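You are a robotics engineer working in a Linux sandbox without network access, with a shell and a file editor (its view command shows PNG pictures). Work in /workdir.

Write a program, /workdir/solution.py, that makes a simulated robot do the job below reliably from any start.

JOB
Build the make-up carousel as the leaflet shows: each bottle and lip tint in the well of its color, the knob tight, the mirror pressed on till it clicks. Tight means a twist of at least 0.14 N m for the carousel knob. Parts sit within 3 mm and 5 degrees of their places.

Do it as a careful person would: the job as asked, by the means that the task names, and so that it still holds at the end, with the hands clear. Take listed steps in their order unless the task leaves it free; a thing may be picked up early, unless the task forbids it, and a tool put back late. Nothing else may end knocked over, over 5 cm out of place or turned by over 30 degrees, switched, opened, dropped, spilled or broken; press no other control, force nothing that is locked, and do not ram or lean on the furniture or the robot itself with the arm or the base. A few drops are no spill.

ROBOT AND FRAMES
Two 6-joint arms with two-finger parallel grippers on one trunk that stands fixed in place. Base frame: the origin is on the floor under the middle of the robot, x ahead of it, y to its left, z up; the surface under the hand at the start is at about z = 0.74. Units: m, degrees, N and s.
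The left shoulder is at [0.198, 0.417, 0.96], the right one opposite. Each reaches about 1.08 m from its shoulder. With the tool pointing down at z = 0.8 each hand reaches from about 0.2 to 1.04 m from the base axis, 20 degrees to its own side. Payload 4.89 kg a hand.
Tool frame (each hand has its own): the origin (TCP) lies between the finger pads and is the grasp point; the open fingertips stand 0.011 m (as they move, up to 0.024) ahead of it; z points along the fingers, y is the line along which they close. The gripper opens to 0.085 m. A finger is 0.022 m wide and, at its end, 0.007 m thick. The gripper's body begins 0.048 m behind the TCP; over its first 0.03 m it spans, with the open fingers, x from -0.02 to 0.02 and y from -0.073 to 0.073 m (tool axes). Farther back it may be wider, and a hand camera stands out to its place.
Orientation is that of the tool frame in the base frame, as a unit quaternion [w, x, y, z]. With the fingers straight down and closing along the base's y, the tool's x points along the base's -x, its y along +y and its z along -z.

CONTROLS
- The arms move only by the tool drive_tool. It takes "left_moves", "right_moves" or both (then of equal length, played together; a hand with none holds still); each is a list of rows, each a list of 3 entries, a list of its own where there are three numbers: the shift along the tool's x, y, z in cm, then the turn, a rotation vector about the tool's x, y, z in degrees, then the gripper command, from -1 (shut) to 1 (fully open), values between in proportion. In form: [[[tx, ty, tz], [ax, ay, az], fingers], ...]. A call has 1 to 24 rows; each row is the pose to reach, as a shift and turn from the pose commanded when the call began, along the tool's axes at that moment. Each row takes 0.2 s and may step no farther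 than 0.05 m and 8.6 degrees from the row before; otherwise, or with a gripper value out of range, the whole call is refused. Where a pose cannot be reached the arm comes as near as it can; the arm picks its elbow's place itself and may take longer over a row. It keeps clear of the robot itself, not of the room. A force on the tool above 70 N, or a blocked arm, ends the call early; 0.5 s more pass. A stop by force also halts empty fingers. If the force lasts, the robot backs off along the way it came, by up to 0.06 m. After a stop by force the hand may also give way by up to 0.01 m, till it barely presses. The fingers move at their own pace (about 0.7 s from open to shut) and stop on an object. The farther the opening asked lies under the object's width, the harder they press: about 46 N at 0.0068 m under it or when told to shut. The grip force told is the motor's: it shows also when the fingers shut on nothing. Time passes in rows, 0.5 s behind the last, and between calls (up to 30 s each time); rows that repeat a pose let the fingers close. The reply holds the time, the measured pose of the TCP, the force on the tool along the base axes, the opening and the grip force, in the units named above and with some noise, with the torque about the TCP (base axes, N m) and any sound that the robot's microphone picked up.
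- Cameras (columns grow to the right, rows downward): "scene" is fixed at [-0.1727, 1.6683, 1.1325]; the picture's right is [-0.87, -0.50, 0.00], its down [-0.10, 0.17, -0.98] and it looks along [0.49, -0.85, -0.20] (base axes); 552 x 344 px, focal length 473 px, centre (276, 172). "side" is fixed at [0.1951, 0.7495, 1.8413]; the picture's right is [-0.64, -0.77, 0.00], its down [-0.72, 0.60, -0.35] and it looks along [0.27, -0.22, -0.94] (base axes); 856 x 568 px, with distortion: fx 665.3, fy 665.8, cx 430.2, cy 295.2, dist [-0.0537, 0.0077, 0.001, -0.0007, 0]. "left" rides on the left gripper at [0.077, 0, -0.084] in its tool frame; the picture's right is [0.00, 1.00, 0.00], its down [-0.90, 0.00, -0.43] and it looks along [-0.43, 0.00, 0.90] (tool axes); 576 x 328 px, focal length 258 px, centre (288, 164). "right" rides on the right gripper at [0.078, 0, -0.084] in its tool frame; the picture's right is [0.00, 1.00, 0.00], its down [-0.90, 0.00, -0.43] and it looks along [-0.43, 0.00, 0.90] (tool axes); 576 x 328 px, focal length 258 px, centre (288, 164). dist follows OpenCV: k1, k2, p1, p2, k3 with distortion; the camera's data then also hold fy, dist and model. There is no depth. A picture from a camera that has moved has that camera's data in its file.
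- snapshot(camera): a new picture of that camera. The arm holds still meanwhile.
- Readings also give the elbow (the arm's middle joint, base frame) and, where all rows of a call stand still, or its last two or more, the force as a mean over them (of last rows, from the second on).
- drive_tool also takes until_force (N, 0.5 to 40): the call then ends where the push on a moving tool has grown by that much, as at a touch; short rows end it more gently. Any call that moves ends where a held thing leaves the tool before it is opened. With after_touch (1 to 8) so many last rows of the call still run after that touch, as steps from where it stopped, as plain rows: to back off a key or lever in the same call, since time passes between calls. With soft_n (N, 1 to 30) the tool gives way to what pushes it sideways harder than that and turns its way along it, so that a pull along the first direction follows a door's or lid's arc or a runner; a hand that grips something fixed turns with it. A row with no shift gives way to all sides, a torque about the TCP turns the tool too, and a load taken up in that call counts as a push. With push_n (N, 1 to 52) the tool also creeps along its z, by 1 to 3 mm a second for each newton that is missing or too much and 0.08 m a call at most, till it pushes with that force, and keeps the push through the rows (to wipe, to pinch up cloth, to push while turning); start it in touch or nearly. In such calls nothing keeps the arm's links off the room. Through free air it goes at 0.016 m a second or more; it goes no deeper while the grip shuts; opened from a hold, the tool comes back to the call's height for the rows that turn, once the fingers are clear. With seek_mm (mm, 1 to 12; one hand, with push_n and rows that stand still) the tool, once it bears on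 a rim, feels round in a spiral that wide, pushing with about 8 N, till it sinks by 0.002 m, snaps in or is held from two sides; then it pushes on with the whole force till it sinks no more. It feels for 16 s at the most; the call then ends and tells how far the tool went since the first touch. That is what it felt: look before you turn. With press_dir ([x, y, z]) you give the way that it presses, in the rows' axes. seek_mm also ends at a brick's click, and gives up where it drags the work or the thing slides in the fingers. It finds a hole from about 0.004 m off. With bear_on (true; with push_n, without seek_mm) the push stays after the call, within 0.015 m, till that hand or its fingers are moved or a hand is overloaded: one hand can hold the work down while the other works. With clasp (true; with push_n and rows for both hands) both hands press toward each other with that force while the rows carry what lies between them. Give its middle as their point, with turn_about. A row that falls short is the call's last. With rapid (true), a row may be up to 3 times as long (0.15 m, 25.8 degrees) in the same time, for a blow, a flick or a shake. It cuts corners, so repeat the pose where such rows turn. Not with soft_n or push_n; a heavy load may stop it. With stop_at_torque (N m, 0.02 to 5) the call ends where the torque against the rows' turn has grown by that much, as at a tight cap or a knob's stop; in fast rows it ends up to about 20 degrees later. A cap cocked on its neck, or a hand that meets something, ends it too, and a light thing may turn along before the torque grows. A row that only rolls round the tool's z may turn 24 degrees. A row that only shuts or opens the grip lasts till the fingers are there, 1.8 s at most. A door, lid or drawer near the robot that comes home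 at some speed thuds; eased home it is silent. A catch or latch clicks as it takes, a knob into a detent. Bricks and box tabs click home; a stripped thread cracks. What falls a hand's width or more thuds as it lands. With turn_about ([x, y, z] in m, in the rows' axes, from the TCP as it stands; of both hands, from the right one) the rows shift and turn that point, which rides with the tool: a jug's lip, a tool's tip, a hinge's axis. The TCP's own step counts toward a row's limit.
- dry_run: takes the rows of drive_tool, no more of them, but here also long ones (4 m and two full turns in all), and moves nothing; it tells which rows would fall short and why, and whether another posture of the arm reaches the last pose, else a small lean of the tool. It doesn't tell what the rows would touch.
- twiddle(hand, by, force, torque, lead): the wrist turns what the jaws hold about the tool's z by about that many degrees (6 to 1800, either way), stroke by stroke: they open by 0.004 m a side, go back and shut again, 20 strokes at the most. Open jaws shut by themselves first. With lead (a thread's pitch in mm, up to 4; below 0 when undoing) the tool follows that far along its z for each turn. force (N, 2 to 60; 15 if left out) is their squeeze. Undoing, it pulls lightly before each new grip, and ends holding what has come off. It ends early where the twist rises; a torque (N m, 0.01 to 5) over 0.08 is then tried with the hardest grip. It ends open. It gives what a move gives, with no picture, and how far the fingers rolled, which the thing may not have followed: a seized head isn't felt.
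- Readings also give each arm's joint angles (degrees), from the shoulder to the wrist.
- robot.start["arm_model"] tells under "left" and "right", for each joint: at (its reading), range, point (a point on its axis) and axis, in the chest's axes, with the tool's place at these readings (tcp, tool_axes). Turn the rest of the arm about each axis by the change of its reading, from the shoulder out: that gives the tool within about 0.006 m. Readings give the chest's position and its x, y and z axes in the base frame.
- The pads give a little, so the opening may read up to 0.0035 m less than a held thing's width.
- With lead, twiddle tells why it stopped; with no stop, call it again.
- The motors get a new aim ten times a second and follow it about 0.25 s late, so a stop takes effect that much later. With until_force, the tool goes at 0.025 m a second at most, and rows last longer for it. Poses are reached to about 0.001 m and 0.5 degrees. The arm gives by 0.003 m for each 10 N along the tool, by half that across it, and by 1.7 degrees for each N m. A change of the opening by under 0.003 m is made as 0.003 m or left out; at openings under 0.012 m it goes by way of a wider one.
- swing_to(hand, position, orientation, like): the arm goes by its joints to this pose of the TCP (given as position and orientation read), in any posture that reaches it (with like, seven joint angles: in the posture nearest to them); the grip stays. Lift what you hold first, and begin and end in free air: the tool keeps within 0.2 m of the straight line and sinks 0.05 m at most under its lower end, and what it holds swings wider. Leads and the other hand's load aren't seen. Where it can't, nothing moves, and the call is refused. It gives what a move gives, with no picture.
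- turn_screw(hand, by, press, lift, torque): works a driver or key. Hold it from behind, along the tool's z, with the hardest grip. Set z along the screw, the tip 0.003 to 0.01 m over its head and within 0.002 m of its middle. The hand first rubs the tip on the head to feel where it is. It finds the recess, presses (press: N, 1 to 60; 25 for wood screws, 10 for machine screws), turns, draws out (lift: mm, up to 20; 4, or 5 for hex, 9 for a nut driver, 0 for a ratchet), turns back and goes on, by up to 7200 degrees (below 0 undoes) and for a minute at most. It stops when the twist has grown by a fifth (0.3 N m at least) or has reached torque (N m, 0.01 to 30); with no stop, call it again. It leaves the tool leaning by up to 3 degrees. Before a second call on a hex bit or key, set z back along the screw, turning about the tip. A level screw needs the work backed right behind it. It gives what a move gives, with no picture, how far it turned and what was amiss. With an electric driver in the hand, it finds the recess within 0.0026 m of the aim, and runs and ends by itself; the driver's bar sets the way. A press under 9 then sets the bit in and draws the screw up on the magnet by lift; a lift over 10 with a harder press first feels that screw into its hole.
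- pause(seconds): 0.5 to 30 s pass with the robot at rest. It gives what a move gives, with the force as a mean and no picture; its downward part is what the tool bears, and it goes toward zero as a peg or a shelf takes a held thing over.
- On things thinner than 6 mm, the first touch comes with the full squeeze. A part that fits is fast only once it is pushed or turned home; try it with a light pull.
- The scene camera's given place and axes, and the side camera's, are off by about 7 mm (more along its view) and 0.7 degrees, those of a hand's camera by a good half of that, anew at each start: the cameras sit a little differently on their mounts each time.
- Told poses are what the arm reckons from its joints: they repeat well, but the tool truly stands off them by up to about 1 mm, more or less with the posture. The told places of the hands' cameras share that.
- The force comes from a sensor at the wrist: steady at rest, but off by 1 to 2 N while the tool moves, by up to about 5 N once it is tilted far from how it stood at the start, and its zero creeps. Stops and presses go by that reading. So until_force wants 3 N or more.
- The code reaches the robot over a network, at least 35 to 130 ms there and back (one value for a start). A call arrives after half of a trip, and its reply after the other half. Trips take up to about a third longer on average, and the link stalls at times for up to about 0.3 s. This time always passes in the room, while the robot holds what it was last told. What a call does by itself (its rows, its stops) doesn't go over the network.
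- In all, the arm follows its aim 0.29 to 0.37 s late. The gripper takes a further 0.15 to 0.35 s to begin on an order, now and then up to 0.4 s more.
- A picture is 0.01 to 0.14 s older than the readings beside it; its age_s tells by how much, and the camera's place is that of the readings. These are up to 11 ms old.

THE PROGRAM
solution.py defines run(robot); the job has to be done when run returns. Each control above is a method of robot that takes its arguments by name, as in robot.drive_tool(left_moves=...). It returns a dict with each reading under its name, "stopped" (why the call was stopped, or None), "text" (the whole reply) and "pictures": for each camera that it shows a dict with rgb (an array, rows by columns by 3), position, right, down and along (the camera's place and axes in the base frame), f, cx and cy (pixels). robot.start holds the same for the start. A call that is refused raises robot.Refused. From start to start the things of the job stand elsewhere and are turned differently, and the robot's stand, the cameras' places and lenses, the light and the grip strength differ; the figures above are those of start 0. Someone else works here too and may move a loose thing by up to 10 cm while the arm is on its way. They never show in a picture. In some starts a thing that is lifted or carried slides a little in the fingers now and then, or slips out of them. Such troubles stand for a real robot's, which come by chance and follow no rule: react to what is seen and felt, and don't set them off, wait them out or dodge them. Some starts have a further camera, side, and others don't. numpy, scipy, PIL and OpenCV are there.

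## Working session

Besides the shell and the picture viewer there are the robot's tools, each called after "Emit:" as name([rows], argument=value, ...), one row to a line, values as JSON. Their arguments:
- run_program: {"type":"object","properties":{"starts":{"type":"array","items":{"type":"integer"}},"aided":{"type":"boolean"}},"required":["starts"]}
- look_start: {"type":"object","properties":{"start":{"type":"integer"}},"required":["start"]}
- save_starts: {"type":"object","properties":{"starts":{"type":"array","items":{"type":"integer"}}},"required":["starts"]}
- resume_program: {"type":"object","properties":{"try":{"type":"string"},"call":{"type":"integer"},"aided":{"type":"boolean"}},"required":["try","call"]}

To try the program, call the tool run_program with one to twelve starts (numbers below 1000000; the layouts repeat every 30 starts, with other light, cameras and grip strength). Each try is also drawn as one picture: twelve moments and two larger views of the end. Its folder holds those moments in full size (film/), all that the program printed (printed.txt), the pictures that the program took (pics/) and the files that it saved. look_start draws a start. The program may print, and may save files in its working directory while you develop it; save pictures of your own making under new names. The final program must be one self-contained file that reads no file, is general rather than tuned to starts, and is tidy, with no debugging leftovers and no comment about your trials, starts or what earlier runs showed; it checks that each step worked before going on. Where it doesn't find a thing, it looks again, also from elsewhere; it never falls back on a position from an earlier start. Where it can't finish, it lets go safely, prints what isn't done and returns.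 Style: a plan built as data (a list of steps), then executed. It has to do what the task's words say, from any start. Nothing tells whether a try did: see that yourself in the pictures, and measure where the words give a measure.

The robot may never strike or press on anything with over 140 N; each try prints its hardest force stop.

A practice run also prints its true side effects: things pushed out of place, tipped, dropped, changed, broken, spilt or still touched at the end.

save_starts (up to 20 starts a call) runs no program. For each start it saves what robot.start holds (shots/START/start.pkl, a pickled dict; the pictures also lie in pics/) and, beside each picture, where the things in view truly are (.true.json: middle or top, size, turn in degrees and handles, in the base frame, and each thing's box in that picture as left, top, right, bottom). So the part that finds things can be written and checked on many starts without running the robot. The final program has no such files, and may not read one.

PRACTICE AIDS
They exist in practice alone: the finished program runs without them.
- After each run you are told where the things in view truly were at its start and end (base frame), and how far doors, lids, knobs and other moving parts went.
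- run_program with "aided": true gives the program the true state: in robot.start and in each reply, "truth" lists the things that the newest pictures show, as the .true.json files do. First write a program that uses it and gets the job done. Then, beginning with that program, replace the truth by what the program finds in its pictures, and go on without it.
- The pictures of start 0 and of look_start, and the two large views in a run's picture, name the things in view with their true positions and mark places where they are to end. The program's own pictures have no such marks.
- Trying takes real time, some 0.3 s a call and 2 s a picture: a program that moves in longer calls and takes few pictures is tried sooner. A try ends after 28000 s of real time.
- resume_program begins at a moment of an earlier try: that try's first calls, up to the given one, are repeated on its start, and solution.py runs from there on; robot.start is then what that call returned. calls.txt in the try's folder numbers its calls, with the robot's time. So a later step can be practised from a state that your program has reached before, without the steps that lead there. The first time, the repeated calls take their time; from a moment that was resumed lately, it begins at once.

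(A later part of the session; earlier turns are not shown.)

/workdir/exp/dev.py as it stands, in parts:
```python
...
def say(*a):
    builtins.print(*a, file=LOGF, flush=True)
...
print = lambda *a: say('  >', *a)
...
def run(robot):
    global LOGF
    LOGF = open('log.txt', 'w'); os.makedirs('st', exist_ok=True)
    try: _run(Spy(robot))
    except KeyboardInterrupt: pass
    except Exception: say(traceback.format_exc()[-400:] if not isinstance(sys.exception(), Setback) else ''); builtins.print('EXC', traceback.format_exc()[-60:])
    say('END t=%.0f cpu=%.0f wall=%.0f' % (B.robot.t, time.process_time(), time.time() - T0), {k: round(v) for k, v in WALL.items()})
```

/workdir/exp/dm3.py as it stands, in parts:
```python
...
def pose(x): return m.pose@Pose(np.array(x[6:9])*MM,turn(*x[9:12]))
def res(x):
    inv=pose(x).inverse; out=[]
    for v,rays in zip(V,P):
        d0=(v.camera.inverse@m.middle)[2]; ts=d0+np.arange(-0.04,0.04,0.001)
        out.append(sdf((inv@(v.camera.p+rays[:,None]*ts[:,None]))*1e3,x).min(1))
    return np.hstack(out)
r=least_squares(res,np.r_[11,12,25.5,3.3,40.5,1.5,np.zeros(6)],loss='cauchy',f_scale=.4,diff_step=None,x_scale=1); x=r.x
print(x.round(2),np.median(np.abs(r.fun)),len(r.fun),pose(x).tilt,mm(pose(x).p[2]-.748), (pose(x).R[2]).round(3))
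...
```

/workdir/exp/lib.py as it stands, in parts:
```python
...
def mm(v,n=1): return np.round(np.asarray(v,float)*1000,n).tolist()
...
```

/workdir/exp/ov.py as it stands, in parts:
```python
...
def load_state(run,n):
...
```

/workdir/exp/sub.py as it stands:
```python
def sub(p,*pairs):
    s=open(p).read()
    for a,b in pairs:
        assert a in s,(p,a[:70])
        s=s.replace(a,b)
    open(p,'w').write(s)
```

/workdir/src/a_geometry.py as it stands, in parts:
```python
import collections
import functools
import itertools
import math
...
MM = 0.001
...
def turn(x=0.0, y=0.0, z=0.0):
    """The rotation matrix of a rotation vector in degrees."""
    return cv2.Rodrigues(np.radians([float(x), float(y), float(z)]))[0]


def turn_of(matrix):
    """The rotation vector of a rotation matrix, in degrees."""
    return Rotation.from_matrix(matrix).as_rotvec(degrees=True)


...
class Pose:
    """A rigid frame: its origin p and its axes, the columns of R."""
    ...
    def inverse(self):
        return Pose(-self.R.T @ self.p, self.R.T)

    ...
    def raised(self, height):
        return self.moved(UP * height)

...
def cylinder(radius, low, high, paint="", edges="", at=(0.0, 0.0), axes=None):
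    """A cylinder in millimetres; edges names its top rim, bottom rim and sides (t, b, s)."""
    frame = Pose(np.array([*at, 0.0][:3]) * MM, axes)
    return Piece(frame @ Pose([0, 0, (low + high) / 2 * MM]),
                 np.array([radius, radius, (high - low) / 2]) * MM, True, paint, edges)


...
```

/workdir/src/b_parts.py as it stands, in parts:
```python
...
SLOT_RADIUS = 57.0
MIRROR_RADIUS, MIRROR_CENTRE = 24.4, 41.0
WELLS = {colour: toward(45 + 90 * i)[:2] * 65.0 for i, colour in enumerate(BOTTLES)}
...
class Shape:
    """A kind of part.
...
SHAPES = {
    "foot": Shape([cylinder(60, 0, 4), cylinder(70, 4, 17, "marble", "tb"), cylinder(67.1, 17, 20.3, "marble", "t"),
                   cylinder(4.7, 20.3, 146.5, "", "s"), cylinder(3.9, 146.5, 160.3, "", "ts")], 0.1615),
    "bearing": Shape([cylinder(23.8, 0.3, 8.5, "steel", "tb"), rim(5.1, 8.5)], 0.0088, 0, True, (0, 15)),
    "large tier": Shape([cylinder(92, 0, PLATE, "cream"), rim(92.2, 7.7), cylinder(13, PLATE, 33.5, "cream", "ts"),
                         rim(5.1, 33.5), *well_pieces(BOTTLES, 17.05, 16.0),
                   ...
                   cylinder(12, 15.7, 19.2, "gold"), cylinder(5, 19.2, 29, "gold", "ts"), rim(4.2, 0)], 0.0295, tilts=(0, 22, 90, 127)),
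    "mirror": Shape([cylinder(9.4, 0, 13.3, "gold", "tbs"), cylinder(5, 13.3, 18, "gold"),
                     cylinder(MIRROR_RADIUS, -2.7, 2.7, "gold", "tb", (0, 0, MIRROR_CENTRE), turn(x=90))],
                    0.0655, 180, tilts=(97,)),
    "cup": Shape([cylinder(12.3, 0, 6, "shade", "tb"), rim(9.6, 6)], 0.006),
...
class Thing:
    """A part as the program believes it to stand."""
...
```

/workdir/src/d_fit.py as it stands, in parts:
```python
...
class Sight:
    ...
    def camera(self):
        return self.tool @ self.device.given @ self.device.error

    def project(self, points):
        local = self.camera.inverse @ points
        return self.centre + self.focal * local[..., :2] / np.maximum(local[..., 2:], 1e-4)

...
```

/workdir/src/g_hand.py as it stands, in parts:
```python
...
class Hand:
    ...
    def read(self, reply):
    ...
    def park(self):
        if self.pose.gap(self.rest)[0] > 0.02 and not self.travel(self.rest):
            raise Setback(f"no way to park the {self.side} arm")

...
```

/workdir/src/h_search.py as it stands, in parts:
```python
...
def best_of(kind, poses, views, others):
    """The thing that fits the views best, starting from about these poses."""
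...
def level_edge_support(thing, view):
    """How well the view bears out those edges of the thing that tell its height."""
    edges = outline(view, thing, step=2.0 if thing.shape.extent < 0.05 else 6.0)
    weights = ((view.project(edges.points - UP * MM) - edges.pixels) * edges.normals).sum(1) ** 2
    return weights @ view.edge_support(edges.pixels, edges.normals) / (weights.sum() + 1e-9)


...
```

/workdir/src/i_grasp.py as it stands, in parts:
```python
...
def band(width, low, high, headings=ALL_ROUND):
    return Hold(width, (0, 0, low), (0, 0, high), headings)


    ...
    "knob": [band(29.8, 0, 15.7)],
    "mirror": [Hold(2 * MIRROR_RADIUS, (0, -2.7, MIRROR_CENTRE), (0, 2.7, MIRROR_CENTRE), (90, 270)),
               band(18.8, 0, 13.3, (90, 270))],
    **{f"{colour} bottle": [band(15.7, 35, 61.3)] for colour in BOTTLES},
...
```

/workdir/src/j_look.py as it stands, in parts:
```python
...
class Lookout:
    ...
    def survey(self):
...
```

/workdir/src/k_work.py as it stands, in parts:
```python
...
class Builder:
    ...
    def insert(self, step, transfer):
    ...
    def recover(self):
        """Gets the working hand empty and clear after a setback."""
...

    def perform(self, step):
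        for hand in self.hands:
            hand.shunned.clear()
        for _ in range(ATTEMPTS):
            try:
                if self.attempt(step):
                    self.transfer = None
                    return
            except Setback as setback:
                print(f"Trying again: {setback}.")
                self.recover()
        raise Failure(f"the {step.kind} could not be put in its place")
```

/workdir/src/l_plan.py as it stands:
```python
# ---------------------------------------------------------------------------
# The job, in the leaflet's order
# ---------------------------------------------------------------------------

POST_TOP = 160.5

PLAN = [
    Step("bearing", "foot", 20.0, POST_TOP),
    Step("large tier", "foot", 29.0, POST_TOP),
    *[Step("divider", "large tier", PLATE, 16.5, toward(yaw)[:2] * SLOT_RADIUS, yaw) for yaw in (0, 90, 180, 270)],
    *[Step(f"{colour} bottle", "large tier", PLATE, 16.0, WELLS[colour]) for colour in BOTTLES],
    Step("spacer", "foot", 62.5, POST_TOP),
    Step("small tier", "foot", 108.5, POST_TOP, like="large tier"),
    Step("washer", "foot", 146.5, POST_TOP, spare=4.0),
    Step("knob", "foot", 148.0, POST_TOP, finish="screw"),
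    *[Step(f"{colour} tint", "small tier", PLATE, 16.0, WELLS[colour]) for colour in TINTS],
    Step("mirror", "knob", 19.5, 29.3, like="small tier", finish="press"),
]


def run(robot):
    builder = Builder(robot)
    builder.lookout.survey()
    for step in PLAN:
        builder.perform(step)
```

```bash
cd /workdir/exp; export OMP_NUM_THREADS=1 OPENBLAS_NUM_THREADS=1; python3 - <<'E'
s=open('dm3.py').read(); s=s[:s.index('r=least_squares')]
s+='''
np.set_printoptions(suppress=True)
for t,f in ((1,1),(2,2),(2,1),(3,3),(3,2),(3.5,3.5),(4,4)):
    full=lambda y:np.r_[y[:3],t,y[3],f,y[4:]]
    r=least_squares(lambda y:res(full(y)),np.r_[11,12,26.5,41,np.zeros(6)],loss='cauchy',f_scale=.4); x=full(r.x)
    print(x.round(2),round(r.cost,1),round(pose(x).tilt,1),mm(pose(x).p[2]-.748), pose(x).R[2,0].round(3))
'''
open('dm4.py','w').write(s)
E
python dm4.py; python - <<'E'
from ov import *
v,T,S=load_state('028_start1',16); m=[t for t in T if t.kind=='mirror'][0]; ims=[]
for n in (12,3,16):
    v=load_state('028_start1',n)[0]; c=v.project(m.middle); k=int(0.042*258/np.linalg.norm(v.camera.p-m.middle)); x,y=c.astype(int)
    ims.append(cv2.resize((255*(v.raw[y-k:y+k,x-k:x+k,::-1]/255.)**.6).astype(np.uint8),(440,440),interpolation=cv2.INTER_CUBIC))
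cv2.imwrite('/workdir/pics/a.png',np.hstack(ims))
E
```

```text
[10.83 12.27 26.29  1.   41.04  1.   -1.03 -0.05  0.12  0.36  2.66 -7.19] 70.6 96.6 12.7 0.002
[10.84 12.17 26.25  2.   41.08  2.   -1.04 -0.27  0.03  0.41  2.58 -6.6 ] 72.5 96.7 12.5 0.012
[10.87 12.22 26.15  2.   41.15  1.   -1.07 -0.46 -0.03  0.6   2.6  -6.92] 68.7 96.9 12.3 0.006
[10.85 12.29 26.24  3.   41.12  3.   -1.07 -0.34 -0.    0.53  2.6  -6.81] 70.8 96.8 12.4 0.008
[10.86 12.32 26.11  3.   41.19  2.   -1.07 -0.37 -0.04  0.8   2.61 -7.05] 68.6 97.1 12.4 0.004
[10.84 12.25 26.23  3.5  41.15  3.5  -1.05 -0.27 -0.02  0.75  2.59 -6.94] 70.1 97.0 12.5 0.006
[10.84 12.41 26.22  4.   41.16  4.   -1.06 -0.26 -0.02  0.76  2.61 -7.07] 69.4 97.0 12.5 0.004
```

View /workdir/pics/a.png

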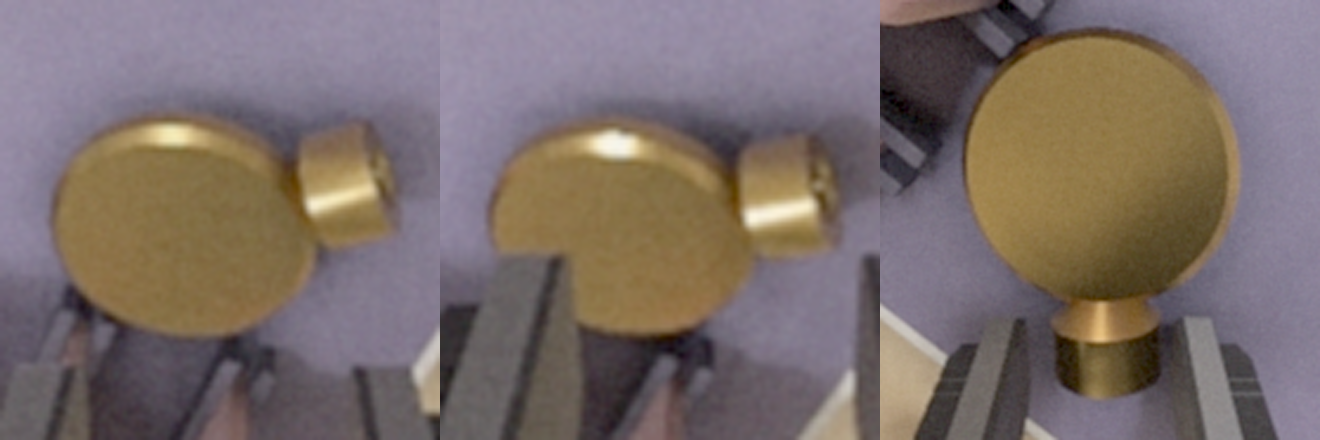

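```bash
cd /workdir; python3 - <<'E'
import sys; sys.path.insert(0,'exp')
from sub import sub
sub('src/b_parts.py',('''    "mirror": Shape([cylinder(9.4, 0, 13.3, "gold", "tbs"), cylinder(5, 13.3, 18, "gold"),
                     cylinder(MIRROR_RADIUS, -2.7, 2.7, "gold", "tb", (0, 0, MIRROR_CENTRE), turn(x=90))],
                    0.0655, 180, tilts=(97,)),''','''    "mirror": Shape([cylinder(10.7, 0, 12.2, "gold", "tbs"), cylinder(6, 12.2, 16, "gold"),
                     *[cylinder(radius, -half, half, "gold", edges, (0, 0, MIRROR_CENTRE), turn(x=90))
                       for radius, half, edges in ((MIRROR_RADIUS, 1.8, "tb"), (24.3, 3.8, ""))]],
                    0.067, 180, tilts=(97,)),'''),
("MIRROR_RADIUS, MIRROR_CENTRE = 24.4, 41.0","MIRROR_RADIUS, MIRROR_CENTRE = 26.0, 41.1"))
sub('src/i_grasp.py',("(0, -2.7, MIRROR_CENTRE), (0, 2.7, MIRROR_CENTRE)","(0, -2.5, MIRROR_CENTRE), (0, 2.5, MIRROR_CENTRE)"),("band(18.8, 0, 13.3, (90, 270))","band(21.4, 0, 12.2, (90, 270))"))
E
cd exp; export OMP_NUM_THREADS=1 OPENBLAS_NUM_THREADS=1; cat > q.py <<'E'
from ov import *
run='028_start1'; V={n:load_state(run,n)[0] for n in (1,2,3,4,5,6,10,11,12,13,14,15,16)}
T=load_state(run,16)[1]; m=[t for t in T if t.kind=='mirror'][0]
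true=m.pose@Pose(np.array([-1.07,-.37,-.04])*MM,turn(.8,2.61,-7.05))
base=SHAPES['mirror'].pieces[:2]
for name,discs in (('rim',((26,1.8,'tb'),(24.3,3.8,''))),('both',((26,1.8,'tb'),(24.3,3.8,'tb'))),('mid+face',((26.1,0,'t'),(24.3,3.8,'tb'))),('mid',((26.2,0,'t'),(24.3,3.8,''))),('rim1',((26.1,1,'tb'),(24.3,3.8,'')))):
    SHAPES['mirror'].pieces=base+[cylinder(r,-h,h,'gold',e,(0,0,41.1),turn(x=90)) for r,h,e in discs]
    for ids in ((1,2,3),(10,11,12),(4,5,6),(13,14,15,16)):
        t=best_of('mirror',[Pose(m.pose.p,m.pose.R)],[V[i] for i in ids],[]); d=true.inverse@t.pose
        print(name,round(t.score,2),mm(d.p),turn_of(d.R).round(1))
E
python q.py
```

```text
rim 0.64 [0.0, 0.2, 0.5] [-0.4 -0.6  5.8]
rim 0.67 [-0.1, -0.2, 0.4] [ 0.1 -0.1  3.2]
rim 0.72 [0.5, -1.3, -0.3] [ 1.1 -1.1  2.7]
rim 0.72 [0.2, -1.2, -0.2] [ 1.6 -0.6  4.1]
both 0.63 [0.1, 0.0, 0.4] [-0.6 -1.3  6.5]
both 0.63 [0.1, -0.7, 0.2] [-0.8 -1.3  5.3]
both 0.68 [0.2, 0.2, 0.3] [ 0.2 -0.9  5.1]
both 0.64 [0.2, 0.4, 0.6] [-1.1 -1.5  3.8]
mid+face 0.64 [0.1, 0.2, 0.3] [-0.1 -1.4  4.8]
mid+face 0.64 [-0.0, -0.4, 0.4] [-0.5 -0.8  3.1]
mid+face 0.65 [0.3, 0.9, 0.3] [ 0.6 -1.2  6.1]
mid+face 0.71 [0.0, 0.6, 0.4] [ 1.7 -0.3  1.2]
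mid 0.68 [0.0, 0.2, 0.4] [ 0.5 -0.4  1.9]
mid 0.66 [-0.2, -0.2, 0.6] [-0.3  0.2  3.2]
mid 0.7 [0.1, 0.8, 0.3] [ 1.4 -0.3  2.2]
mid 0.75 [0.0, 0.1, 0.2] [ 2.1  0.1 -0.4]
rim1 0.68 [0.0, 0.2, 0.4] [ 0.4 -0.4  3.1]
rim1 0.68 [-0.2, -0.3, 0.5] [-0.2  0.2  2.8]
rim1 0.71 [0.1, 0.2, 0.3] [ 0.1 -0.   2. ]
rim1 0.71 [0.1, 0.8, 0.5] [0.  0.  0.9]
```

```bash
cd /workdir; python3 - <<'E'
import sys; sys.path.insert(0,'exp')
from sub import sub
sub('src/b_parts.py',("((MIRROR_RADIUS, 1.8,","((MIRROR_RADIUS, 1.0,"),("= 26.0, 41.1","= 26.1, 41.1"))
sub('src/l_plan.py',('''    builder = Builder(robot)
    builder.lookout.survey()
    for step in PLAN:
        builder.perform(step)
''','''    builder, to_do = Builder(robot), list(PLAN)
    try:
        builder.lookout.survey()
        while to_do:
            builder.perform(to_do[0])
            to_do.pop(0)
    except (Setback, Failure) as trouble:
        print(f"Stopping: {trouble}. Not done: {', '.join(step.kind for step in to_do)}.")
    builder.clear_hands()
'''))
sub('src/k_work.py',('''    def perform(self, step):''','''    def clear_hands(self):
        with contextlib.suppress(Setback, Failure):
            self.recover()
            for hand in self.hands:
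                hand.park()

    def perform(self, step):'''))
sub('src/a_geometry.py',("import collections\n","import collections\nimport contextlib\n"))
sub('exp/dev.py',("    say('END t=","    builtins.print(open('log.txt').read().count('CP '), 'CPs', [l.strip()[2:] for l in open('log.txt') if 'Trying' in l or 'Stopping' in l][-4:])\n    say('END t="))
E
echo '{"text":200}' > dev.json; ./build.sh exp/dev.py
```

```text
(no output)
```

Emit:
run_program(starts=[1,2,3], aided=true)

```text
start 1: the program ran to its end; ended at 1021 s after 609 calls; force stops 0; side effects: none; picture: runs/029_start1/film.png
truly, at the start (base frame, m): carousel foot middle [0.774, 0.16, 0.829], turned -135.0 degrees; turntable bearing middle [0.735, 0.388, 0.752], turned -163.0 degrees; large carousel tier middle [0.95, 0.315, 0.765], turned -135.0 degrees; carousel divider middle [0.509, -0.064, 0.773], turned -135.0 degrees; carousel divider middle [0.535, -0.089, 0.773], turned -135.0 degrees; carousel divider middle [0.56, -0.115, 0.773], turned -135.0 degrees; carousel divider middle [0.585, -0.14, 0.773], turned -135.0 degrees; red nail lacquer middle [0.675, 0.244, 0.779], turned 154.0 degrees; teal nail lacquer middle [0.887, 0.516, 0.779], turned 167.0 degrees; yellow nail lacquer middle [0.716, 0.283, 0.779], turned -133.0 degrees; blue nail lacquer middle [0.876, 0.439, 0.779], turned -135.0 degrees; carousel spacer middle [0.561, 0.006, 0.771], turned -160.0 degrees; small carousel tier middle [0.682, -0.003, 0.767], turned -135.0 degrees; pink lip tint middle [0.387, 0.017, 0.781], turned 138.0 degrees; orange lip tint middle [0.615, 0.273, 0.781], turned 146.0 degrees; purple lip tint middle [0.438, 0.074, 0.781], turned -111.0 degrees
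truly, at the end (base frame, m): carousel foot middle [0.774, 0.159, 0.829], turned -135.0 degrees; turntable bearing middle [0.774, 0.159, 0.772], turned -132.0 degrees; large carousel tier middle [0.773, 0.16, 0.794], turned 167.0 degrees; carousel divider middle [0.718, 0.172, 0.807], turned 167.0 degrees; carousel divider middle [0.76, 0.105, 0.807], turned -103.0 degrees; carousel divider middle [0.829, 0.147, 0.807], turned 168.0 degrees; carousel divider middle [0.786, 0.216, 0.807], turned -103.0 degrees; red nail lacquer middle [0.718, 0.125, 0.813], turned 141.0 degrees; teal nail lacquer middle [0.808, 0.104, 0.813], turned 139.0 degrees; yellow nail lacquer middle [0.829, 0.194, 0.813], turned -147.0 degrees; blue nail lacquer middle [0.738, 0.215, 0.813], turned -164.0 degrees; carousel spacer middle [0.773, 0.16, 0.834], turned -144.0 degrees; small carousel tier middle [0.773, 0.159, 0.876], turned 167.0 degrees; pink lip tint middle [0.388, 0.017, 0.781], turned 138.0 degrees; orange lip tint middle [0.615, 0.273, 0.781], turned 146.0 degrees; purple lip tint middle [0.438, 0.074, 0.781], turned -110.0 degrees
14 CPs ['Trying again: there is no way to take the knob.', 'Trying again: there is no way to take the knob.', 'Trying again: there is no way to take the knob.', 'Stopping: the knob could not be put in its place. Not done: knob, pink tint, orange tint, purple tint, brown tint, mirror.']

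start 2: the program ran to its end; ended at 665 s after 346 calls; force stops 0; side effects: none; picture: runs/029_start2/film.png
truly, at the start (base frame, m): carousel foot middle [0.774, -0.052, 0.829], turned -135.0 degrees; turntable bearing middle [0.721, 0.139, 0.752], turned 104.0 degrees; large carousel tier middle [0.95, 0.103, 0.765], turned -135.0 degrees; carousel divider middle [0.509, -0.276, 0.773], turned -135.0 degrees; carousel divider middle [0.535, -0.301, 0.773], turned -135.0 degrees; carousel divider middle [0.56, -0.327, 0.773], turned -135.0 degrees; carousel divider middle [0.585, -0.352, 0.773], turned -135.0 degrees; red nail lacquer middle [0.617, 0.066, 0.779], turned -177.0 degrees; teal nail lacquer middle [0.836, 0.267, 0.779], turned 142.0 degrees; yellow nail lacquer middle [0.518, -0.042, 0.779], turned 142.0 degrees; blue nail lacquer middle [0.948, 0.283, 0.779], turned -61.0 degrees; carousel spacer middle [0.595, -0.032, 0.771], turned -103.0 degrees; small carousel tier middle [0.66, -0.185, 0.767], turned 135.0 degrees; pink lip tint middle [0.537, 0.008, 0.773], turned 105.0 degrees; orange lip tint middle [0.697, 0.078, 0.781], turned -144.0 degrees; purple lip tint middle [0.68, 0.026, 0.781], turned 50.0 degrees
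truly, at the end (base frame, m): carousel foot middle [0.774, -0.052, 0.829], turned -135.0 degrees; turntable bearing middle [0.774, -0.052, 0.772], turned -136.0 degrees; large carousel tier middle [0.774, -0.052, 0.794], turned -144.0 degrees; carousel divider middle [0.728, -0.087, 0.807], turned 36.0 degrees; carousel divider middle [0.809, -0.098, 0.812], turned -54.0 degrees; carousel divider middle [0.434, -0.211, 0.75], turned -133.0 degrees; carousel divider middle [0.585, -0.352, 0.773], turned -135.0 degrees; red nail lacquer middle [0.617, 0.066, 0.779], turned -177.0 degrees; teal nail lacquer middle [0.836, 0.267, 0.779], turned 142.0 degrees; yellow nail lacquer middle [0.518, -0.042, 0.779], turned 142.0 degrees; blue nail lacquer middle [0.948, 0.283, 0.779], turned -61.0 degrees; carousel spacer middle [0.595, -0.032, 0.771], turned -103.0 degrees; small carousel tier middle [0.66, -0.185, 0.767], turned 135.0 degrees; pink lip tint middle [0.537, 0.008, 0.773], turned 105.0 degrees; orange lip tint middle [0.697, 0.078, 0.781], turned -144.0 degrees; purple lip tint middle [0.68, 0.026, 0.781], turned 50.0 degrees
4 CPs ['Trying again: there is no way to take the divider.', 'Trying again: there is no way to take the divider.', 'Trying again: there is no way to take the divider.', 'Stopping: the divider could not be put in its place. Not done: divider, divider, divider, red bottle, teal bottle, yellow bottle, blue bottle, spacer, small tier, washer, knob, pink tint, orange tint, purple tint, brown tint, mirror.']

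start 3: the program ran to its end; ended at 525 s after 504 calls; force stops 0; side effects: none; picture: runs/029_start3/film.png
truly, at the start (base frame, m): carousel foot middle [0.484, 0.46, 0.829], turned -90.0 degrees; turntable bearing middle [0.304, 0.601, 0.752], turned -18.0 degrees; large carousel tier middle [0.499, 0.695, 0.765], turned -90.0 degrees; carousel divider middle [0.455, 0.115, 0.773], turned -90.0 degrees; carousel divider middle [0.491, 0.115, 0.773], turned -90.0 degrees; carousel divider middle [0.527, 0.115, 0.773], turned -90.0 degrees; carousel divider middle [0.563, 0.115, 0.773], turned -90.0 degrees; red nail lacquer middle [0.326, 0.348, 0.779], turned -33.0 degrees; teal nail lacquer middle [0.297, 0.677, 0.779], turned 103.0 degrees; yellow nail lacquer middle [0.368, 0.221, 0.779], turned -43.0 degrees; blue nail lacquer middle [0.338, 0.78, 0.779], turned -176.0 degrees; carousel spacer middle [0.422, 0.21, 0.771], turned -176.0 degrees; small carousel tier middle [0.534, 0.28, 0.767], turned -90.0 degrees; pink lip tint middle [0.349, 0.411, 0.781], turned -149.0 degrees; orange lip tint middle [0.289, 0.418, 0.781], turned -59.0 degrees; purple lip tint middle [0.373, 0.589, 0.781], turned 74.0 degrees
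truly, at the end (base frame, m): carousel foot middle [0.484, 0.46, 0.829], turned -90.0 degrees; turntable bearing middle [0.484, 0.46, 0.775], turned 158.0 degrees; large carousel tier middle [0.499, 0.695, 0.765], turned -90.0 degrees; carousel divider middle [0.455, 0.115, 0.773], turned -90.0 degrees; carousel divider middle [0.491, 0.115, 0.773], turned -90.0 degrees; carousel divider middle [0.527, 0.115, 0.773], turned -90.0 degrees; carousel divider middle [0.563, 0.115, 0.773], turned -90.0 degrees; red nail lacquer middle [0.326, 0.348, 0.779], turned -33.0 degrees; teal nail lacquer middle [0.297, 0.677, 0.779], turned 103.0 degrees; yellow nail lacquer middle [0.368, 0.221, 0.779], turned -43.0 degrees; blue nail lacquer middle [0.338, 0.78, 0.779], turned -176.0 degrees; carousel spacer middle [0.422, 0.21, 0.771], turned -176.0 degrees; small carousel tier middle [0.534, 0.28, 0.767], turned -90.0 degrees; pink lip tint middle [0.349, 0.411, 0.781], turned -149.0 degrees; orange lip tint middle [0.289, 0.418, 0.781], turned -59.0 degrees; purple lip tint middle [0.373, 0.589, 0.781], turned 74.0 degrees
1 CPs ['Trying again: the bearing is nowhere to be seen.', 'Trying again: the bearing is nowhere to be seen.', 'Trying again: the bearing is nowhere to be seen.', 'Stopping: the bearing could not be put in its place. Not done: bearing, large tier, divider, divider, divider, divider, red bottle, teal bottle, yellow bottle, blue bottle, spacer, small tier, washer, knob, pink tint, orange tint, purple tint, brown tint, mirror.']
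```

```bash
cd /workdir; for r in $(ls -d runs/029*); do echo $r; grep -h "END\|Trying\|Stopping" $r/log.txt | cut -c1-200; done
```

```text
runs/029_start1
  > Trying again: the fingers have missed the washer.
  > Trying again: the knob has slipped out of the fingers.
  > Trying again: there is no way to take the knob.
  > Trying again: there is no way to take the knob.
  > Trying again: there is no way to take the knob.
  > Trying again: there is no way to take the knob.
  > Trying again: there is no way to take the knob.
  > Trying again: there is no way to take the knob.
  > Trying again: there is no way to take the knob.
  > Stopping: the knob could not be put in its place. Not done: knob, pink tint, orange tint, purple tint, brown tint, mirror.
END t=1021 cpu=709 wall=1924 {'dry_run': 184, 'drive_tool': 907, 'snapshot': 76, 'pause': 31}
runs/029_start2
  > Trying again: the divider is not on its seat.
  > Trying again: the left arm fell short: out of reach.
  > Trying again: the left arm fell short: out of reach.
  > Trying again: there is no way to take the divider.
  > Trying again: there is no way to take the divider.
  > Trying again: there is no way to take the divider.
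  > Trying again: there is no way to take the divider.
  > Trying again: there is no way to take the divider.
  > Stopping: the divider could not be put in its place. Not done: divider, divider, divider, red bottle, teal bottle, yellow bottle, blue bottle, spacer, small tier, washer, knob, pink tint, orange t
END t=665 cpu=2581 wall=3363 {'dry_run': 116, 'drive_tool': 571, 'snapshot': 48, 'pause': 19}
runs/029_start3
  > Trying again: the bearing is not on its seat.
  > Trying again: the bearing is nowhere to be seen.
  > Trying again: the bearing is nowhere to be seen.
  > Trying again: the bearing is nowhere to be seen.
  > Trying again: the bearing is nowhere to be seen.
  > Trying again: the bearing is nowhere to be seen.
  > Trying again: the bearing is nowhere to be seen.
  > Trying again: the bearing is nowhere to be seen.
  > Stopping: the bearing could not be put in its place. Not done: bearing, large tier, divider, divider, divider, divider, red bottle, teal bottle, yellow bottle, blue bottle, spacer, small tier, was
END t=525 cpu=125 wall=608 {'dry_run': 59, 'drive_tool': 322, 'snapshot': 63, 'pause': 18}
```

```bash
cd /workdir; ./lg 029_start3 200 | head -40; echo; ./lg 029_start2 200 | sed -n '/CP 3 /,$p' | head -60
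```

```text
CP 0 call 53 t=90 cpu=50 pic=16 bearing
seen bearing 0.77 [-0.3,-0.01,-0.25] [0,0,0] t0
take #63 bearing left c48 lean 38 world 38/38 tip [7.0,2.0,8.0] gap 6
seen bearing 0.73 [0.37,0.17,-0.82] [0,0,0] t0
seen bearing 0.75 [0.07,-0.13,-0.23] [0,0,0] t0
#72 uf7.0 z=776.1 F=[0.1,0.7,0.1] w=59.2 | 
seen bearing 0.71 [-0.01,-0.03,0.26] [0,0,0] t0
load 0.65 [0.33,0.14,0.42] [0,0,0] w45.5
load 0.64 [0,-0.87,0] [0.2,0,0.3] w45.5
host foot 0.86 [-0.13,0.38,-0.61] [0,0,0]
#88 uf5.0 z=937.8 F=[-0.9,-0.1,-0.5] w=45.5 | 
load 0.65 [-0.05,-0.24,-0.05] [0,0,0.1] w45.5
host foot 0.86 [0.03,-0.03,-0.13] [0,0,0]
#91 uf3.5 z=929.0 F=[-0.2,-0.1,-0.5] w=45.5 | 
#92 uf5.0 z=921.8 F=[-0.2,-0.4,0.1] w=45.1 | r 4: TOUCH
#93 uf3.5 z=921.7 F=[-0.5,-0.2,0.4] w=45.1 | r 3: TOUCH
#94 { z=882.1 F=[-2.1,-2.9,25.8] w=44.4 | 
#95 { z=831.7 F=[-2.1,-3.1,26.5] w=44.4 | 
#96 { z=793.0 F=[-0.7,-2.2,25.8] w=44.4 | 
#97 { z=792.1 F=[1.7,-2.2,29.9] w=44.4 | 
#98 { z=791.9 F=[0.2,-1.7,38.6] w=44.4 | 
#99 uf6.0 z=791.8 F=[4.7,-2.8,2.8] w=44.4 | r 3: TOUCH
> bearing left -1.9
> seated bearing 0 [-7.5,-7.5,0] 20.0
> seated bearing 0.53 [0.2,1.2,3.6] 23.6
> Trying again: the bearing is not on its seat.
> Trying again: the bearing is nowhere to be seen.
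> Trying again: the bearing is nowhere to be seen.
> Trying again: the bearing is nowhere to be seen.
> Trying again: the bearing is nowhere to be seen.
> Trying again: the bearing is nowhere to be seen.
> Trying again: the bearing is nowhere to be seen.
> Trying again: the bearing is nowhere to be seen.
> Stopping: the bearing could not be put in its place. Not done: bearing,large tier,divider,divider,divider,divider,red bottle,teal bottle,yellow bottle,blue bottle,spacer,small tier,washer,knob,pink 

CP 3 call 176 t=268 cpu=62 pic=50 divider
take #176 divider left c4 lean 7 world 7/7 tip [0,0,31.0] gap 6
seen divider 0.86 [-0.11,-0.43,-0.07] [0,0,0.1] t0
seen divider 0.76 [0.2,0.24,-0.63] [0,0,0.1] t0
#185 uf7.0 z=804.7 F=[0.6,0.3,0.8] w=16.0 | 
seen divider 0.75 [0.03,0,0.02] [0,0,0] t0
load 0.72 [3.59,-0.35,10.52] [0.4,1.8,0.4] w4.0
load 0 [0,0.03,-0.01] [0,0,0.2] w4.0
host large tier 0.87 [-0.6,0.33,-0.07] [0.1,0,0.4]
#195 uf5.0 z=863.1 F=[0.9,-0.8,-0.2] w=4.0 | 
load 0 [0,0,0] [0,0,0] w4.0
host large tier 0.85 [-0.1,-0.04,0.18] [0,0,-0.1]
#198 uf3.5 z=854.1 F=[-0.1,-0.1,0.5] w=4.0 | 
#199 uf3.5 z=845.0 F=[0,-0.6,1.2] w=4.0 | 
> divider left -2.9
> seated divider 0 [-7.5,-7.5,0] 34.2
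> seated divider 0.39 [1.0,0.6,4.2] 38.4
> Trying again: the divider is not on its seat.
take #222 divider left c9 lean 7 world 7/8 tip [0,0,24.0] gap 6
seen divider 0.79 [-0.51,-0.1,-0.09] [0.1,0,0.4] t0
seen divider 0.78 [0.04,-0.01,0.11] [0,0,-0.1] t0
#229 uf7.0 z=797.4 F=[0.3,0.5,0.4] w=16.0 | 
seen divider 0.75 [-0.09,0.09,0.33] [0,0,-0.1] t0
load 0.78 [0.03,-0.22,0.1] [0.1,0,0.7] w4.0
load 0 [0,0,0] [0,0,0] w4.0
host large tier 0.84 [0.04,0.3,0.17] [-0.2,0,-1.1]
#239 uf5.0 z=859.5 F=[-0.4,0.9,2.0] w=4.0 | r 3: TOUCH
load 0 [0,0,0] [0,0,0] w4.0
host large tier 0.75 [0.14,-0.07,0] [0,0,-0.3]
#241 { z=858.6 F=[-2.6,-0.9,23.7] w=4.0 | 
> Trying again: the left arm fell short: out of reach.
#245 uf3.0 z=795.7 F=[0.8,0.7,1.1] w=4.0 | r 22: TOUCH
take #259 divider left c4 lean 7 world 7/8 tip [0,0,31.0] gap 6
seen divider 0.86 [0.06,-0.37,-0.08] [0.1,0,0.4] t0
seen divider 0.88 [0.25,0.32,-0.12] [0,0,-0.1] t0
#268 uf7.0 z=804.7 F=[0,0.2,-0.1] w=16.0 | 
seen divider 0.89 [-0.03,-0.01,0.05] [0,0,0.1] t0
load 0.9 [0,0.05,0.06] [0.1,0,0.4] w4.0
load 0 [0,0,0] [0,0,0] w4.0
host large tier 0.84 [0.37,-0.32,-0.32] [-0.2,0,-1.6]
#279 uf5.0 z=859.7 F=[-0.4,1.0,1.5] w=4.0 | r 3: TOUCH
load 0 [0,0,0] [0,0,0] w4.0
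host large tier 0.71 [0.12,0.12,0] [0,0,-0.1]
#281 { z=858.7 F=[-1.8,-0.7,12.6] w=4.0 | 
> Trying again: the left arm fell short: out of reach.
#285 uf3.0 z=802.7 F=[0.7,0.6,1.5] w=4.0 | r 22: TOUCH
seen divider 0.79 [-0.25,-0.02,1.04] [0.8,-0.8,0.5] t91
> Trying again: there is no way to take the divider.
seen divider 0.78 [-0.06,-0.11,-0.09] [0.1,0.3,0] t90
> Trying again: there is no way to take the divider.
seen divider 0.78 [0.01,-0.09,0.36] [0,0,0.1] t90
> Trying again: there is no way to take the divider.
seen divider 0.79 [-0.01,0.12,-0.37] [0,0.1,0] t90
> Trying again: there is no way to take the divider.
seen divider 0.78 [0,0.03,0.42] [0,-0.2,-0.1] t90
> Trying again: there is no way to take the divider.
> Stopping: the divider could not be put in its place. Not done: divider,divider,divider,red bottle,teal bottle,yellow bottle,blue bottle,spacer,small tier,washer,knob,pink tint,orange tint,purple tin
```

```bash
cd /workdir/exp; export OMP_NUM_THREADS=1 OPENBLAS_NUM_THREADS=1; python ov.py 029_start2 "[54,55,56,57,58,60]" 3 1.7 "(158,70,418,328)"
```

```text
(no output)
```

View /workdir/pics/a.png

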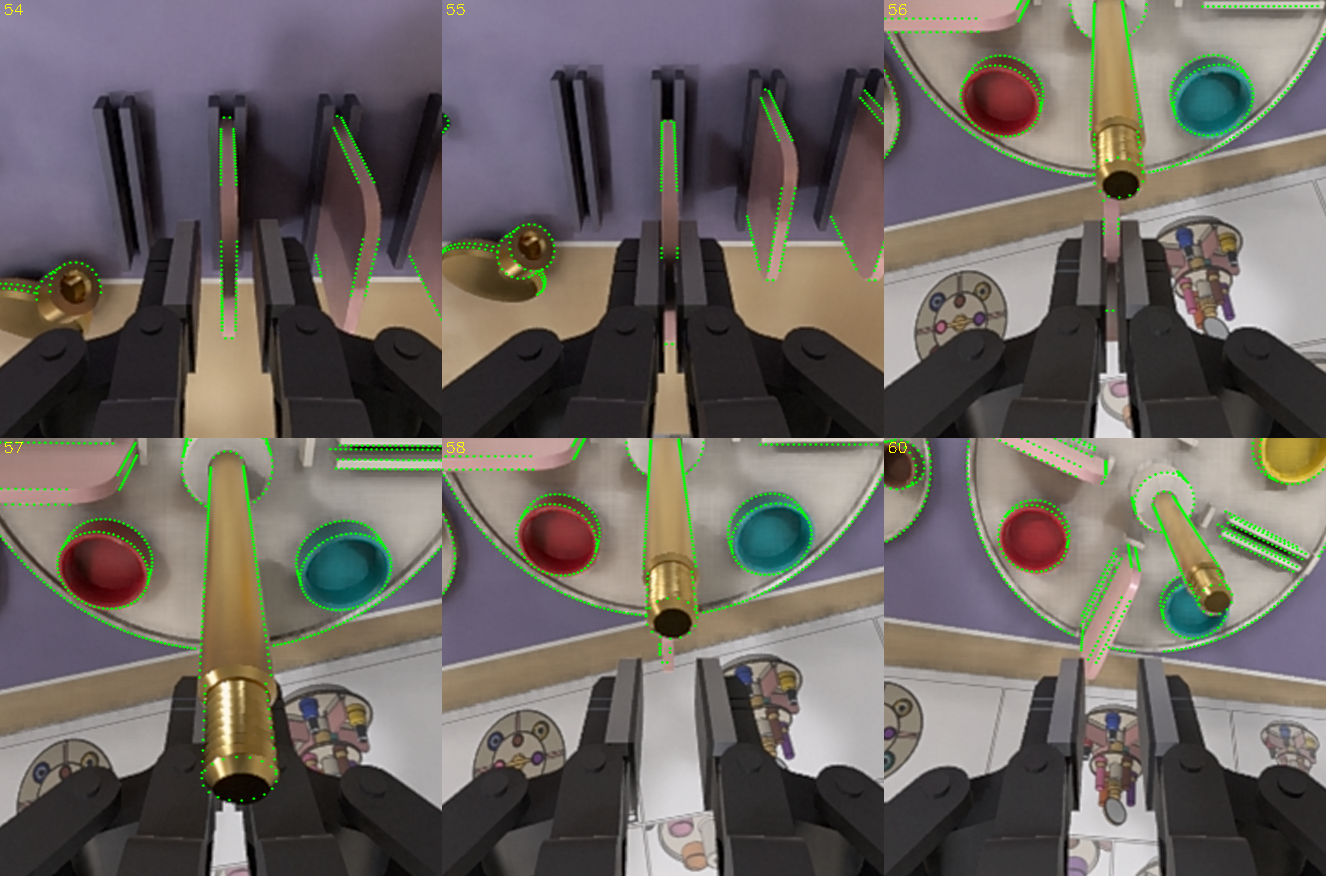

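```bash
cd /workdir; ./lg 029_start1 200 | grep "seated\|left -\|left [0-9]\|^load" | awk '{printf "%s; ", $0} /seated/{print ""}' | sed 's/> //g; s/load //g; s/ w[0-9.]*//g' | cut -c1-260; ./lg 029_start1 250 | sed -n '/CP 12 /,$p' | head -42
```

```text
0.74 [-0.15,-0.27,-0.17] [0.1,0,0.1]; 0.71 [0.11,0.06,0.16] [0,0,0]; 0.68 [0.01,-0.03,0.04] [0,0,0]; bearing left -2.3; seated bearing 0 [-7.5,-7.5,0] 20.0; 
seated bearing 0.55 [0.2,0,-0.3] 19.7; 
0.78 [-0.91,-0.18,0.04] [-2.9,-0.4,5.4]; 0.74 [-0.02,0.07,-0.12] [0.1,0,0]; 0.75 [-0.01,0.02,-0.01] [0,0,0]; large tier left 0.9; seated large tier 0.89 [-0.3,1.0,0.3] 29.3; 
0.81 [0.02,0.35,0.06] [0,0,-0.1]; 0.88 [0.01,-0.21,1.06] [0,0,0]; 0.71 [0,0.1,0.04] [0,0,-0.3]; divider left -1.5; seated divider 0.72 [3.2,-1.7,-0.1] 33.8; 
seated divider 0.63 [0,-0.9,-0.4] 33.5; 
0.78 [0,0.28,0] [0,0,0.1]; 0.68 [-0.01,-0.12,0.06] [0,0,-0.1]; 0.62 [0,-0.04,0.02] [0,0,0.3]; divider left -0.3; seated divider 0.68 [0.2,2.9,0.2] 34.3; 
0.8 [0.01,0.3,0.05] [0,0,0]; 0 [0,-0.56,-0.03] [0,0,1.1]; 0 [0,0,0] [0,0,0]; divider left -21.0; seated divider 0.79 [-0.3,1.3,0] 34.0; 
0.7 [0,0.31,13.51] [0,0,0.1]; 0.59 [0.01,0.03,2.99] [0,0,-0.2]; 0 [0.01,-0.2,-0.02] [0,0,-0.8]; divider left -3.4; seated divider 0.72 [0.7,-0.4,0.1] 34.4; 
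0.68 [-0.05,-0.16,-0.51] [0,0,-0.1]; 0.59 [0.02,0.15,-0.02] [0,0,0]; 0.55 [0.05,0.13,-0.09] [0,0,0]; red bottle left -0.9; seated red bottle 0.68 [-1.2,-0.3,0] 34.0; 
0.73 [-0.06,0.28,-0.37] [0,0,0.1]; 0.65 [-0.03,-0.08,-0.03] [0,0,0]; 0.6 [0.01,-0.01,0.02] [0,0,0]; teal bottle left -0.9; seated teal bottle 0.66 [0.1,0,-0.1] 34.0; 
0.7 [-0.02,0.26,-0.24] [0,0,0]; 0.66 [0,0.06,-0.02] [0,0,0]; 0.6 [0.03,-0.05,0.04] [0,0,0]; yellow bottle left -0.2; seated yellow bottle 0.7 [-0.2,-0.2,-0.2] 34.1; 
0.67 [0.04,0.44,0.1] [0,0,0]; 0.6 [0.04,-0.16,0.03] [0,0,0]; 0.59 [0.04,-0.19,-0.05] [0,0,0]; blue bottle left -1.0; seated blue bottle 0.74 [-0.5,0.4,0] 34.2; 
0.84 [0.06,0.09,0.2] [0,0,0]; 0.72 [-0.01,0.07,-0.01] [0,0,0]; 0.74 [0,0.01,0.04] [0,0,0]; spacer left 0; seated spacer 0.78 [0.5,0,-0.1] 62.4; 
0.83 [-0.16,-0.01,0.33] [0,-0.1,0]; 0.77 [-0.04,-0.11,0.29] [0,0,0.3]; 0.78 [-0.01,0.03,0.02] [0,0,0]; small tier left -0.3; seated small tier 0.8 [0.2,-0.2,0.2] 108.7; 
0.6 [0,0.17,0.02] [0,0,0]; 0.48 [0.02,-0.07,0.23] [0,0,0]; 0.51 [0,-0.11,-0.01] [0,0,0];asher left 4.3; seatedasher 0.8 [0.4,0.9,0.1] 146.6; 
0.68 [-0.05,-0.01,-0.6] [0,0,0]; 
CP 12 call 453 t=622 cpu=132 pic=129 washer
take #453 washer left c17 lean -0 world 0/0 tip [0,0,-1.0] gap 6
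seen washer 0.84 [-0.29,-0.34,-0.14] [0,0,0] t0
seen washer 0.79 [0.41,0,-0.46] [0,0,0] t0
#462 uf7.0 z=782.3 F=[-0.8,1.4,0.5] w=38.1 | 
seen washer 0.73 [0.07,-0.03,-0.12] [0,0,0] t0
#465 { z=786.5 F=[-4.8,2.5,13.5] w=0 | 
! take the fingers have missed the washer
> Trying again: the fingers have missed the washer.
take #476 washer left c18 lean -0 world 0/0 tip [0,0,-1.0] gap 6
seen washer 0.84 [-0.09,-0.02,-0.16] [0,0,0] t0
seen washer 0.81 [0.12,0,-0.04] [0,0,0] t0
#485 uf7.0 z=782.2 F=[-0.5,1.3,0.3] w=38.1 | 
seen washer 0.77 [-0.23,-0.04,0.02] [0,0,0] t0
load 0.6 [0,0.17,0.02] [0,0,0] w26.0
load 0.48 [0.02,-0.07,0.23] [0,0,0] w25.3
host small tier 0.78 [-0.06,-0.4,-0.04] [0,0,0.3]
#500 uf5.0 z=934.8 F=[-0.7,1.1,0.2] w=25.3 | 
load 0.51 [0,-0.11,-0.01] [0,0,0] w25.3
host small tier 0.77 [-0.04,0.01,-0.08] [0,0,0]
#503 uf3.5 z=925.8 F=[-0.6,0.8,0.2] w=25.3 | 
#504 uf3.5 z=921.7 F=[-0.6,0.8,0.3] w=25.3 | 
> washer left 4.3
> seated washer 0.8 [0.4,0.9,0.1] 146.6
CP 13 call 508 t=685 cpu=139 pic=146 knob
seen knob 0.73 [0.11,0.06,0.13] [0,0,0] t0
take #517 knob left c15 lean -0 world 0/0 tip [0,0,6.0] gap 6
seen knob 0.70 [0.28,-0.19,0.12] [0,0,0] t0
seen knob 0.71 [-0.46,0.01,0.84] [0,0,0] t0
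#526 uf7.0 z=779.8 F=[-0.5,1.0,0.7] w=42.0 | 
seen knob 0.69 [-0.06,0.06,-0.27] [0,0,0] t0
load 0.68 [-0.05,-0.01,-0.6] [0,0,0] w29.3
#533 { z=952.1 F=[0,1.1,0.1] w=0 | heard: thud r 7: the held thing left the tool; the commanded pose is now the measured one
> Trying again: the knob has slipped out of the fingers.
seen knob 0.60 [0.19,-0.21,0.06] [0.3,-0.8,-1.0] t129
> Trying again: there is no way to take the knob.
seen knob 0.58 [0.26,0.01,0.45] [-0.2,0.9,-1.1] t128
> Trying again: there is no way to take the knob.
seen knob 0.59 [-0.13,0.08,-0.15] [0.1,-0.5,0.1] t129
> Trying again: there is no way to take the knob.
seen knob 0.58 [-0.11,-0.01,0.09] [-0.2,0.7,-0.3] t128
> Trying again: there is no way to take the knob.
```

```bash
cd /workdir; ./lg 029_start1 200 | sed -n '/CP 4 /,/CP 6 /p' | grep -v "^seen" | cut -c1-100 | head -48; cd exp; export OMP_NUM_THREADS=1 OPENBLAS_NUM_THREADS=1; cat > q.py <<'E'
from ov import *
for run,n in (('029_start2',55),('029_start1',66),('029_start1',62)):
    v,T,S=load_state(run,n); L=v.load
    if L is None: print('none'); continue
    print(run,n,[round(level_edge_support(Thing(L.kind,L.pose.raised(-d*MM)),v),2) for d in range(-2,24)])
E
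python q.py
```

```text
CP 4 call 210 t=309 cpu=91 pic=61 divider
take #210 divider left c2 lean -0 world 0/0 tip [0,0,31.0] gap 6
#219 uf7.0 z=805.5 F=[-0.2,0.3,0.2] w=16.1 | 
load 0.8 [0.01,0.3,0.05] [0,0,0] w4.0
load 0 [0,-0.56,-0.03] [0,0,1.1] w4.0
host large tier 0.83 [-0.04,-0.11,0.26] [0,0,-0.1]
#229 uf5.0 z=852.7 F=[-0.5,0,0.2] w=4.0 | 
load 0 [0,0,0] [0,0,0] w4.0
host large tier 0.82 [-0.13,-0.02,-0.11] [0,0,0]
#232 uf3.5 z=844.1 F=[-0.4,0.6,0.9] w=4.0 | 
#233 uf3.5 z=842.9 F=[-0.1,0.6,0.8] w=4.0 | r 5: TOUCH
#234 { z=842.6 F=[-0.7,0.6,9.3] w=4.0 | 
#235 { z=841.7 F=[-0.5,0.7,16.4] w=4.0 | 
#236 { z=841.2 F=[-1.2,1.8,22.5] w=4.0 | 
#237 { z=840.5 F=[-1.6,1.5,28.0] w=4.0 | 
#238 { z=840.1 F=[-3.1,1.5,31.7] w=4.0 | 
#239 { z=840.0 F=[-5.4,2.1,37.4] w=4.0 | 
#240 { z=839.8 F=[-7.4,2.6,43.1] w=4.0 | 
#241 { z=839.5 F=[-6.7,3.4,46.5] w=4.0 | 
#242 { z=837.7 F=[-5.7,2.7,48.3] w=4.0 | 
#243 { z=834.9 F=[-5.9,2.3,48.0] w=4.0 | 
#244 { z=832.0 F=[-3.4,2.8,48.4] w=4.0 | 
#245 { z=829.2 F=[-2.9,2.8,48.5] w=4.0 | 
#246 { z=825.9 F=[-3.0,2.4,48.6] w=4.0 | 
#247 { z=823.1 F=[-2.4,1.2,48.8] w=4.0 | 
#248 uf6.0 z=816.7 F=[-4.5,0.6,4.3] w=4.0 | r 7: TOUCH
> divider left -21.0
> seated divider 0.79 [-0.3,1.3,0] 34.0
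CP 5 call 252 t=358 cpu=95 pic=69 divider
take #252 divider left c3 lean -0 world 0/0 tip [0,0,31.0] gap 6
#261 uf7.0 z=805.9 F=[-0.6,0.7,0.4] w=16.1 | 
load 0.7 [0,0.31,13.51] [0,0,0.1] w4.0
load 0.59 [0.01,0.03,2.99] [0,0,-0.2] w4.0
host large tier 0.85 [0.06,0.07,-0.35] [0,0,-1.2]
#271 uf5.0 z=869.8 F=[-0.7,0.6,0.2] w=4.0 | 
load 0 [0.01,-0.2,-0.02] [0,0,-0.8] w4.0
host large tier 0.82 [-0.07,0.09,-0.04] [0,0,0]
#274 uf3.5 z=861.4 F=[-0.6,0.5,0.2] w=4.0 | 
#275 uf3.5 z=851.5 F=[-0.3,0.6,0.1] w=4.0 | 
> divider left -3.4
> seated divider 0.72 [0.7,-0.4,0.1] 34.4
CP 6 call 279 t=394 cpu=99 pic=77 red bottle
029_start2 55 [np.float64(0.02), np.float64(0.08), np.float64(0.19), np.float64(0.41), np.float64(0.19), np.float64(0.04), np.float64(0.01), np.float64(0.0), np.float64(0.0), np.float64(0.0), np.float64(0.0), np.float64(0.0), np.float64(0.02), np.float64(0.25), np.float64(0.46), np.float64(0.15), np.float64(0.06), np.float64(0.12), np.float64(0.16), np.float64(0.05), np.float64(0.0), np.float64(0.0), np.float64(0.0), np.float64(0.0), np.float64(0.0), np.float64(0.0)]
029_start1 66 [np.float64(0.36), np.float64(0.2), np.float64(0.57), np.float64(0.32), np.float64(0.16), np.float64(0.13), np.float64(0.11), np.float64(0.3), np.float64(0.18), np.float64(0.03), np.float64(0.02), np.float64(0.15), np.float64(0.32), np.float64(0.09), np.float64(0.09), np.float64(0.39), np.float64(0.27), np.float64(0.06), np.float64(0.11), np.float64(0.07), np.float64(0.01), np.float64(0.0), np.float64(0.0), np.float64(0.0), np.float64(0.0), np.float64(0.0)]
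none
```

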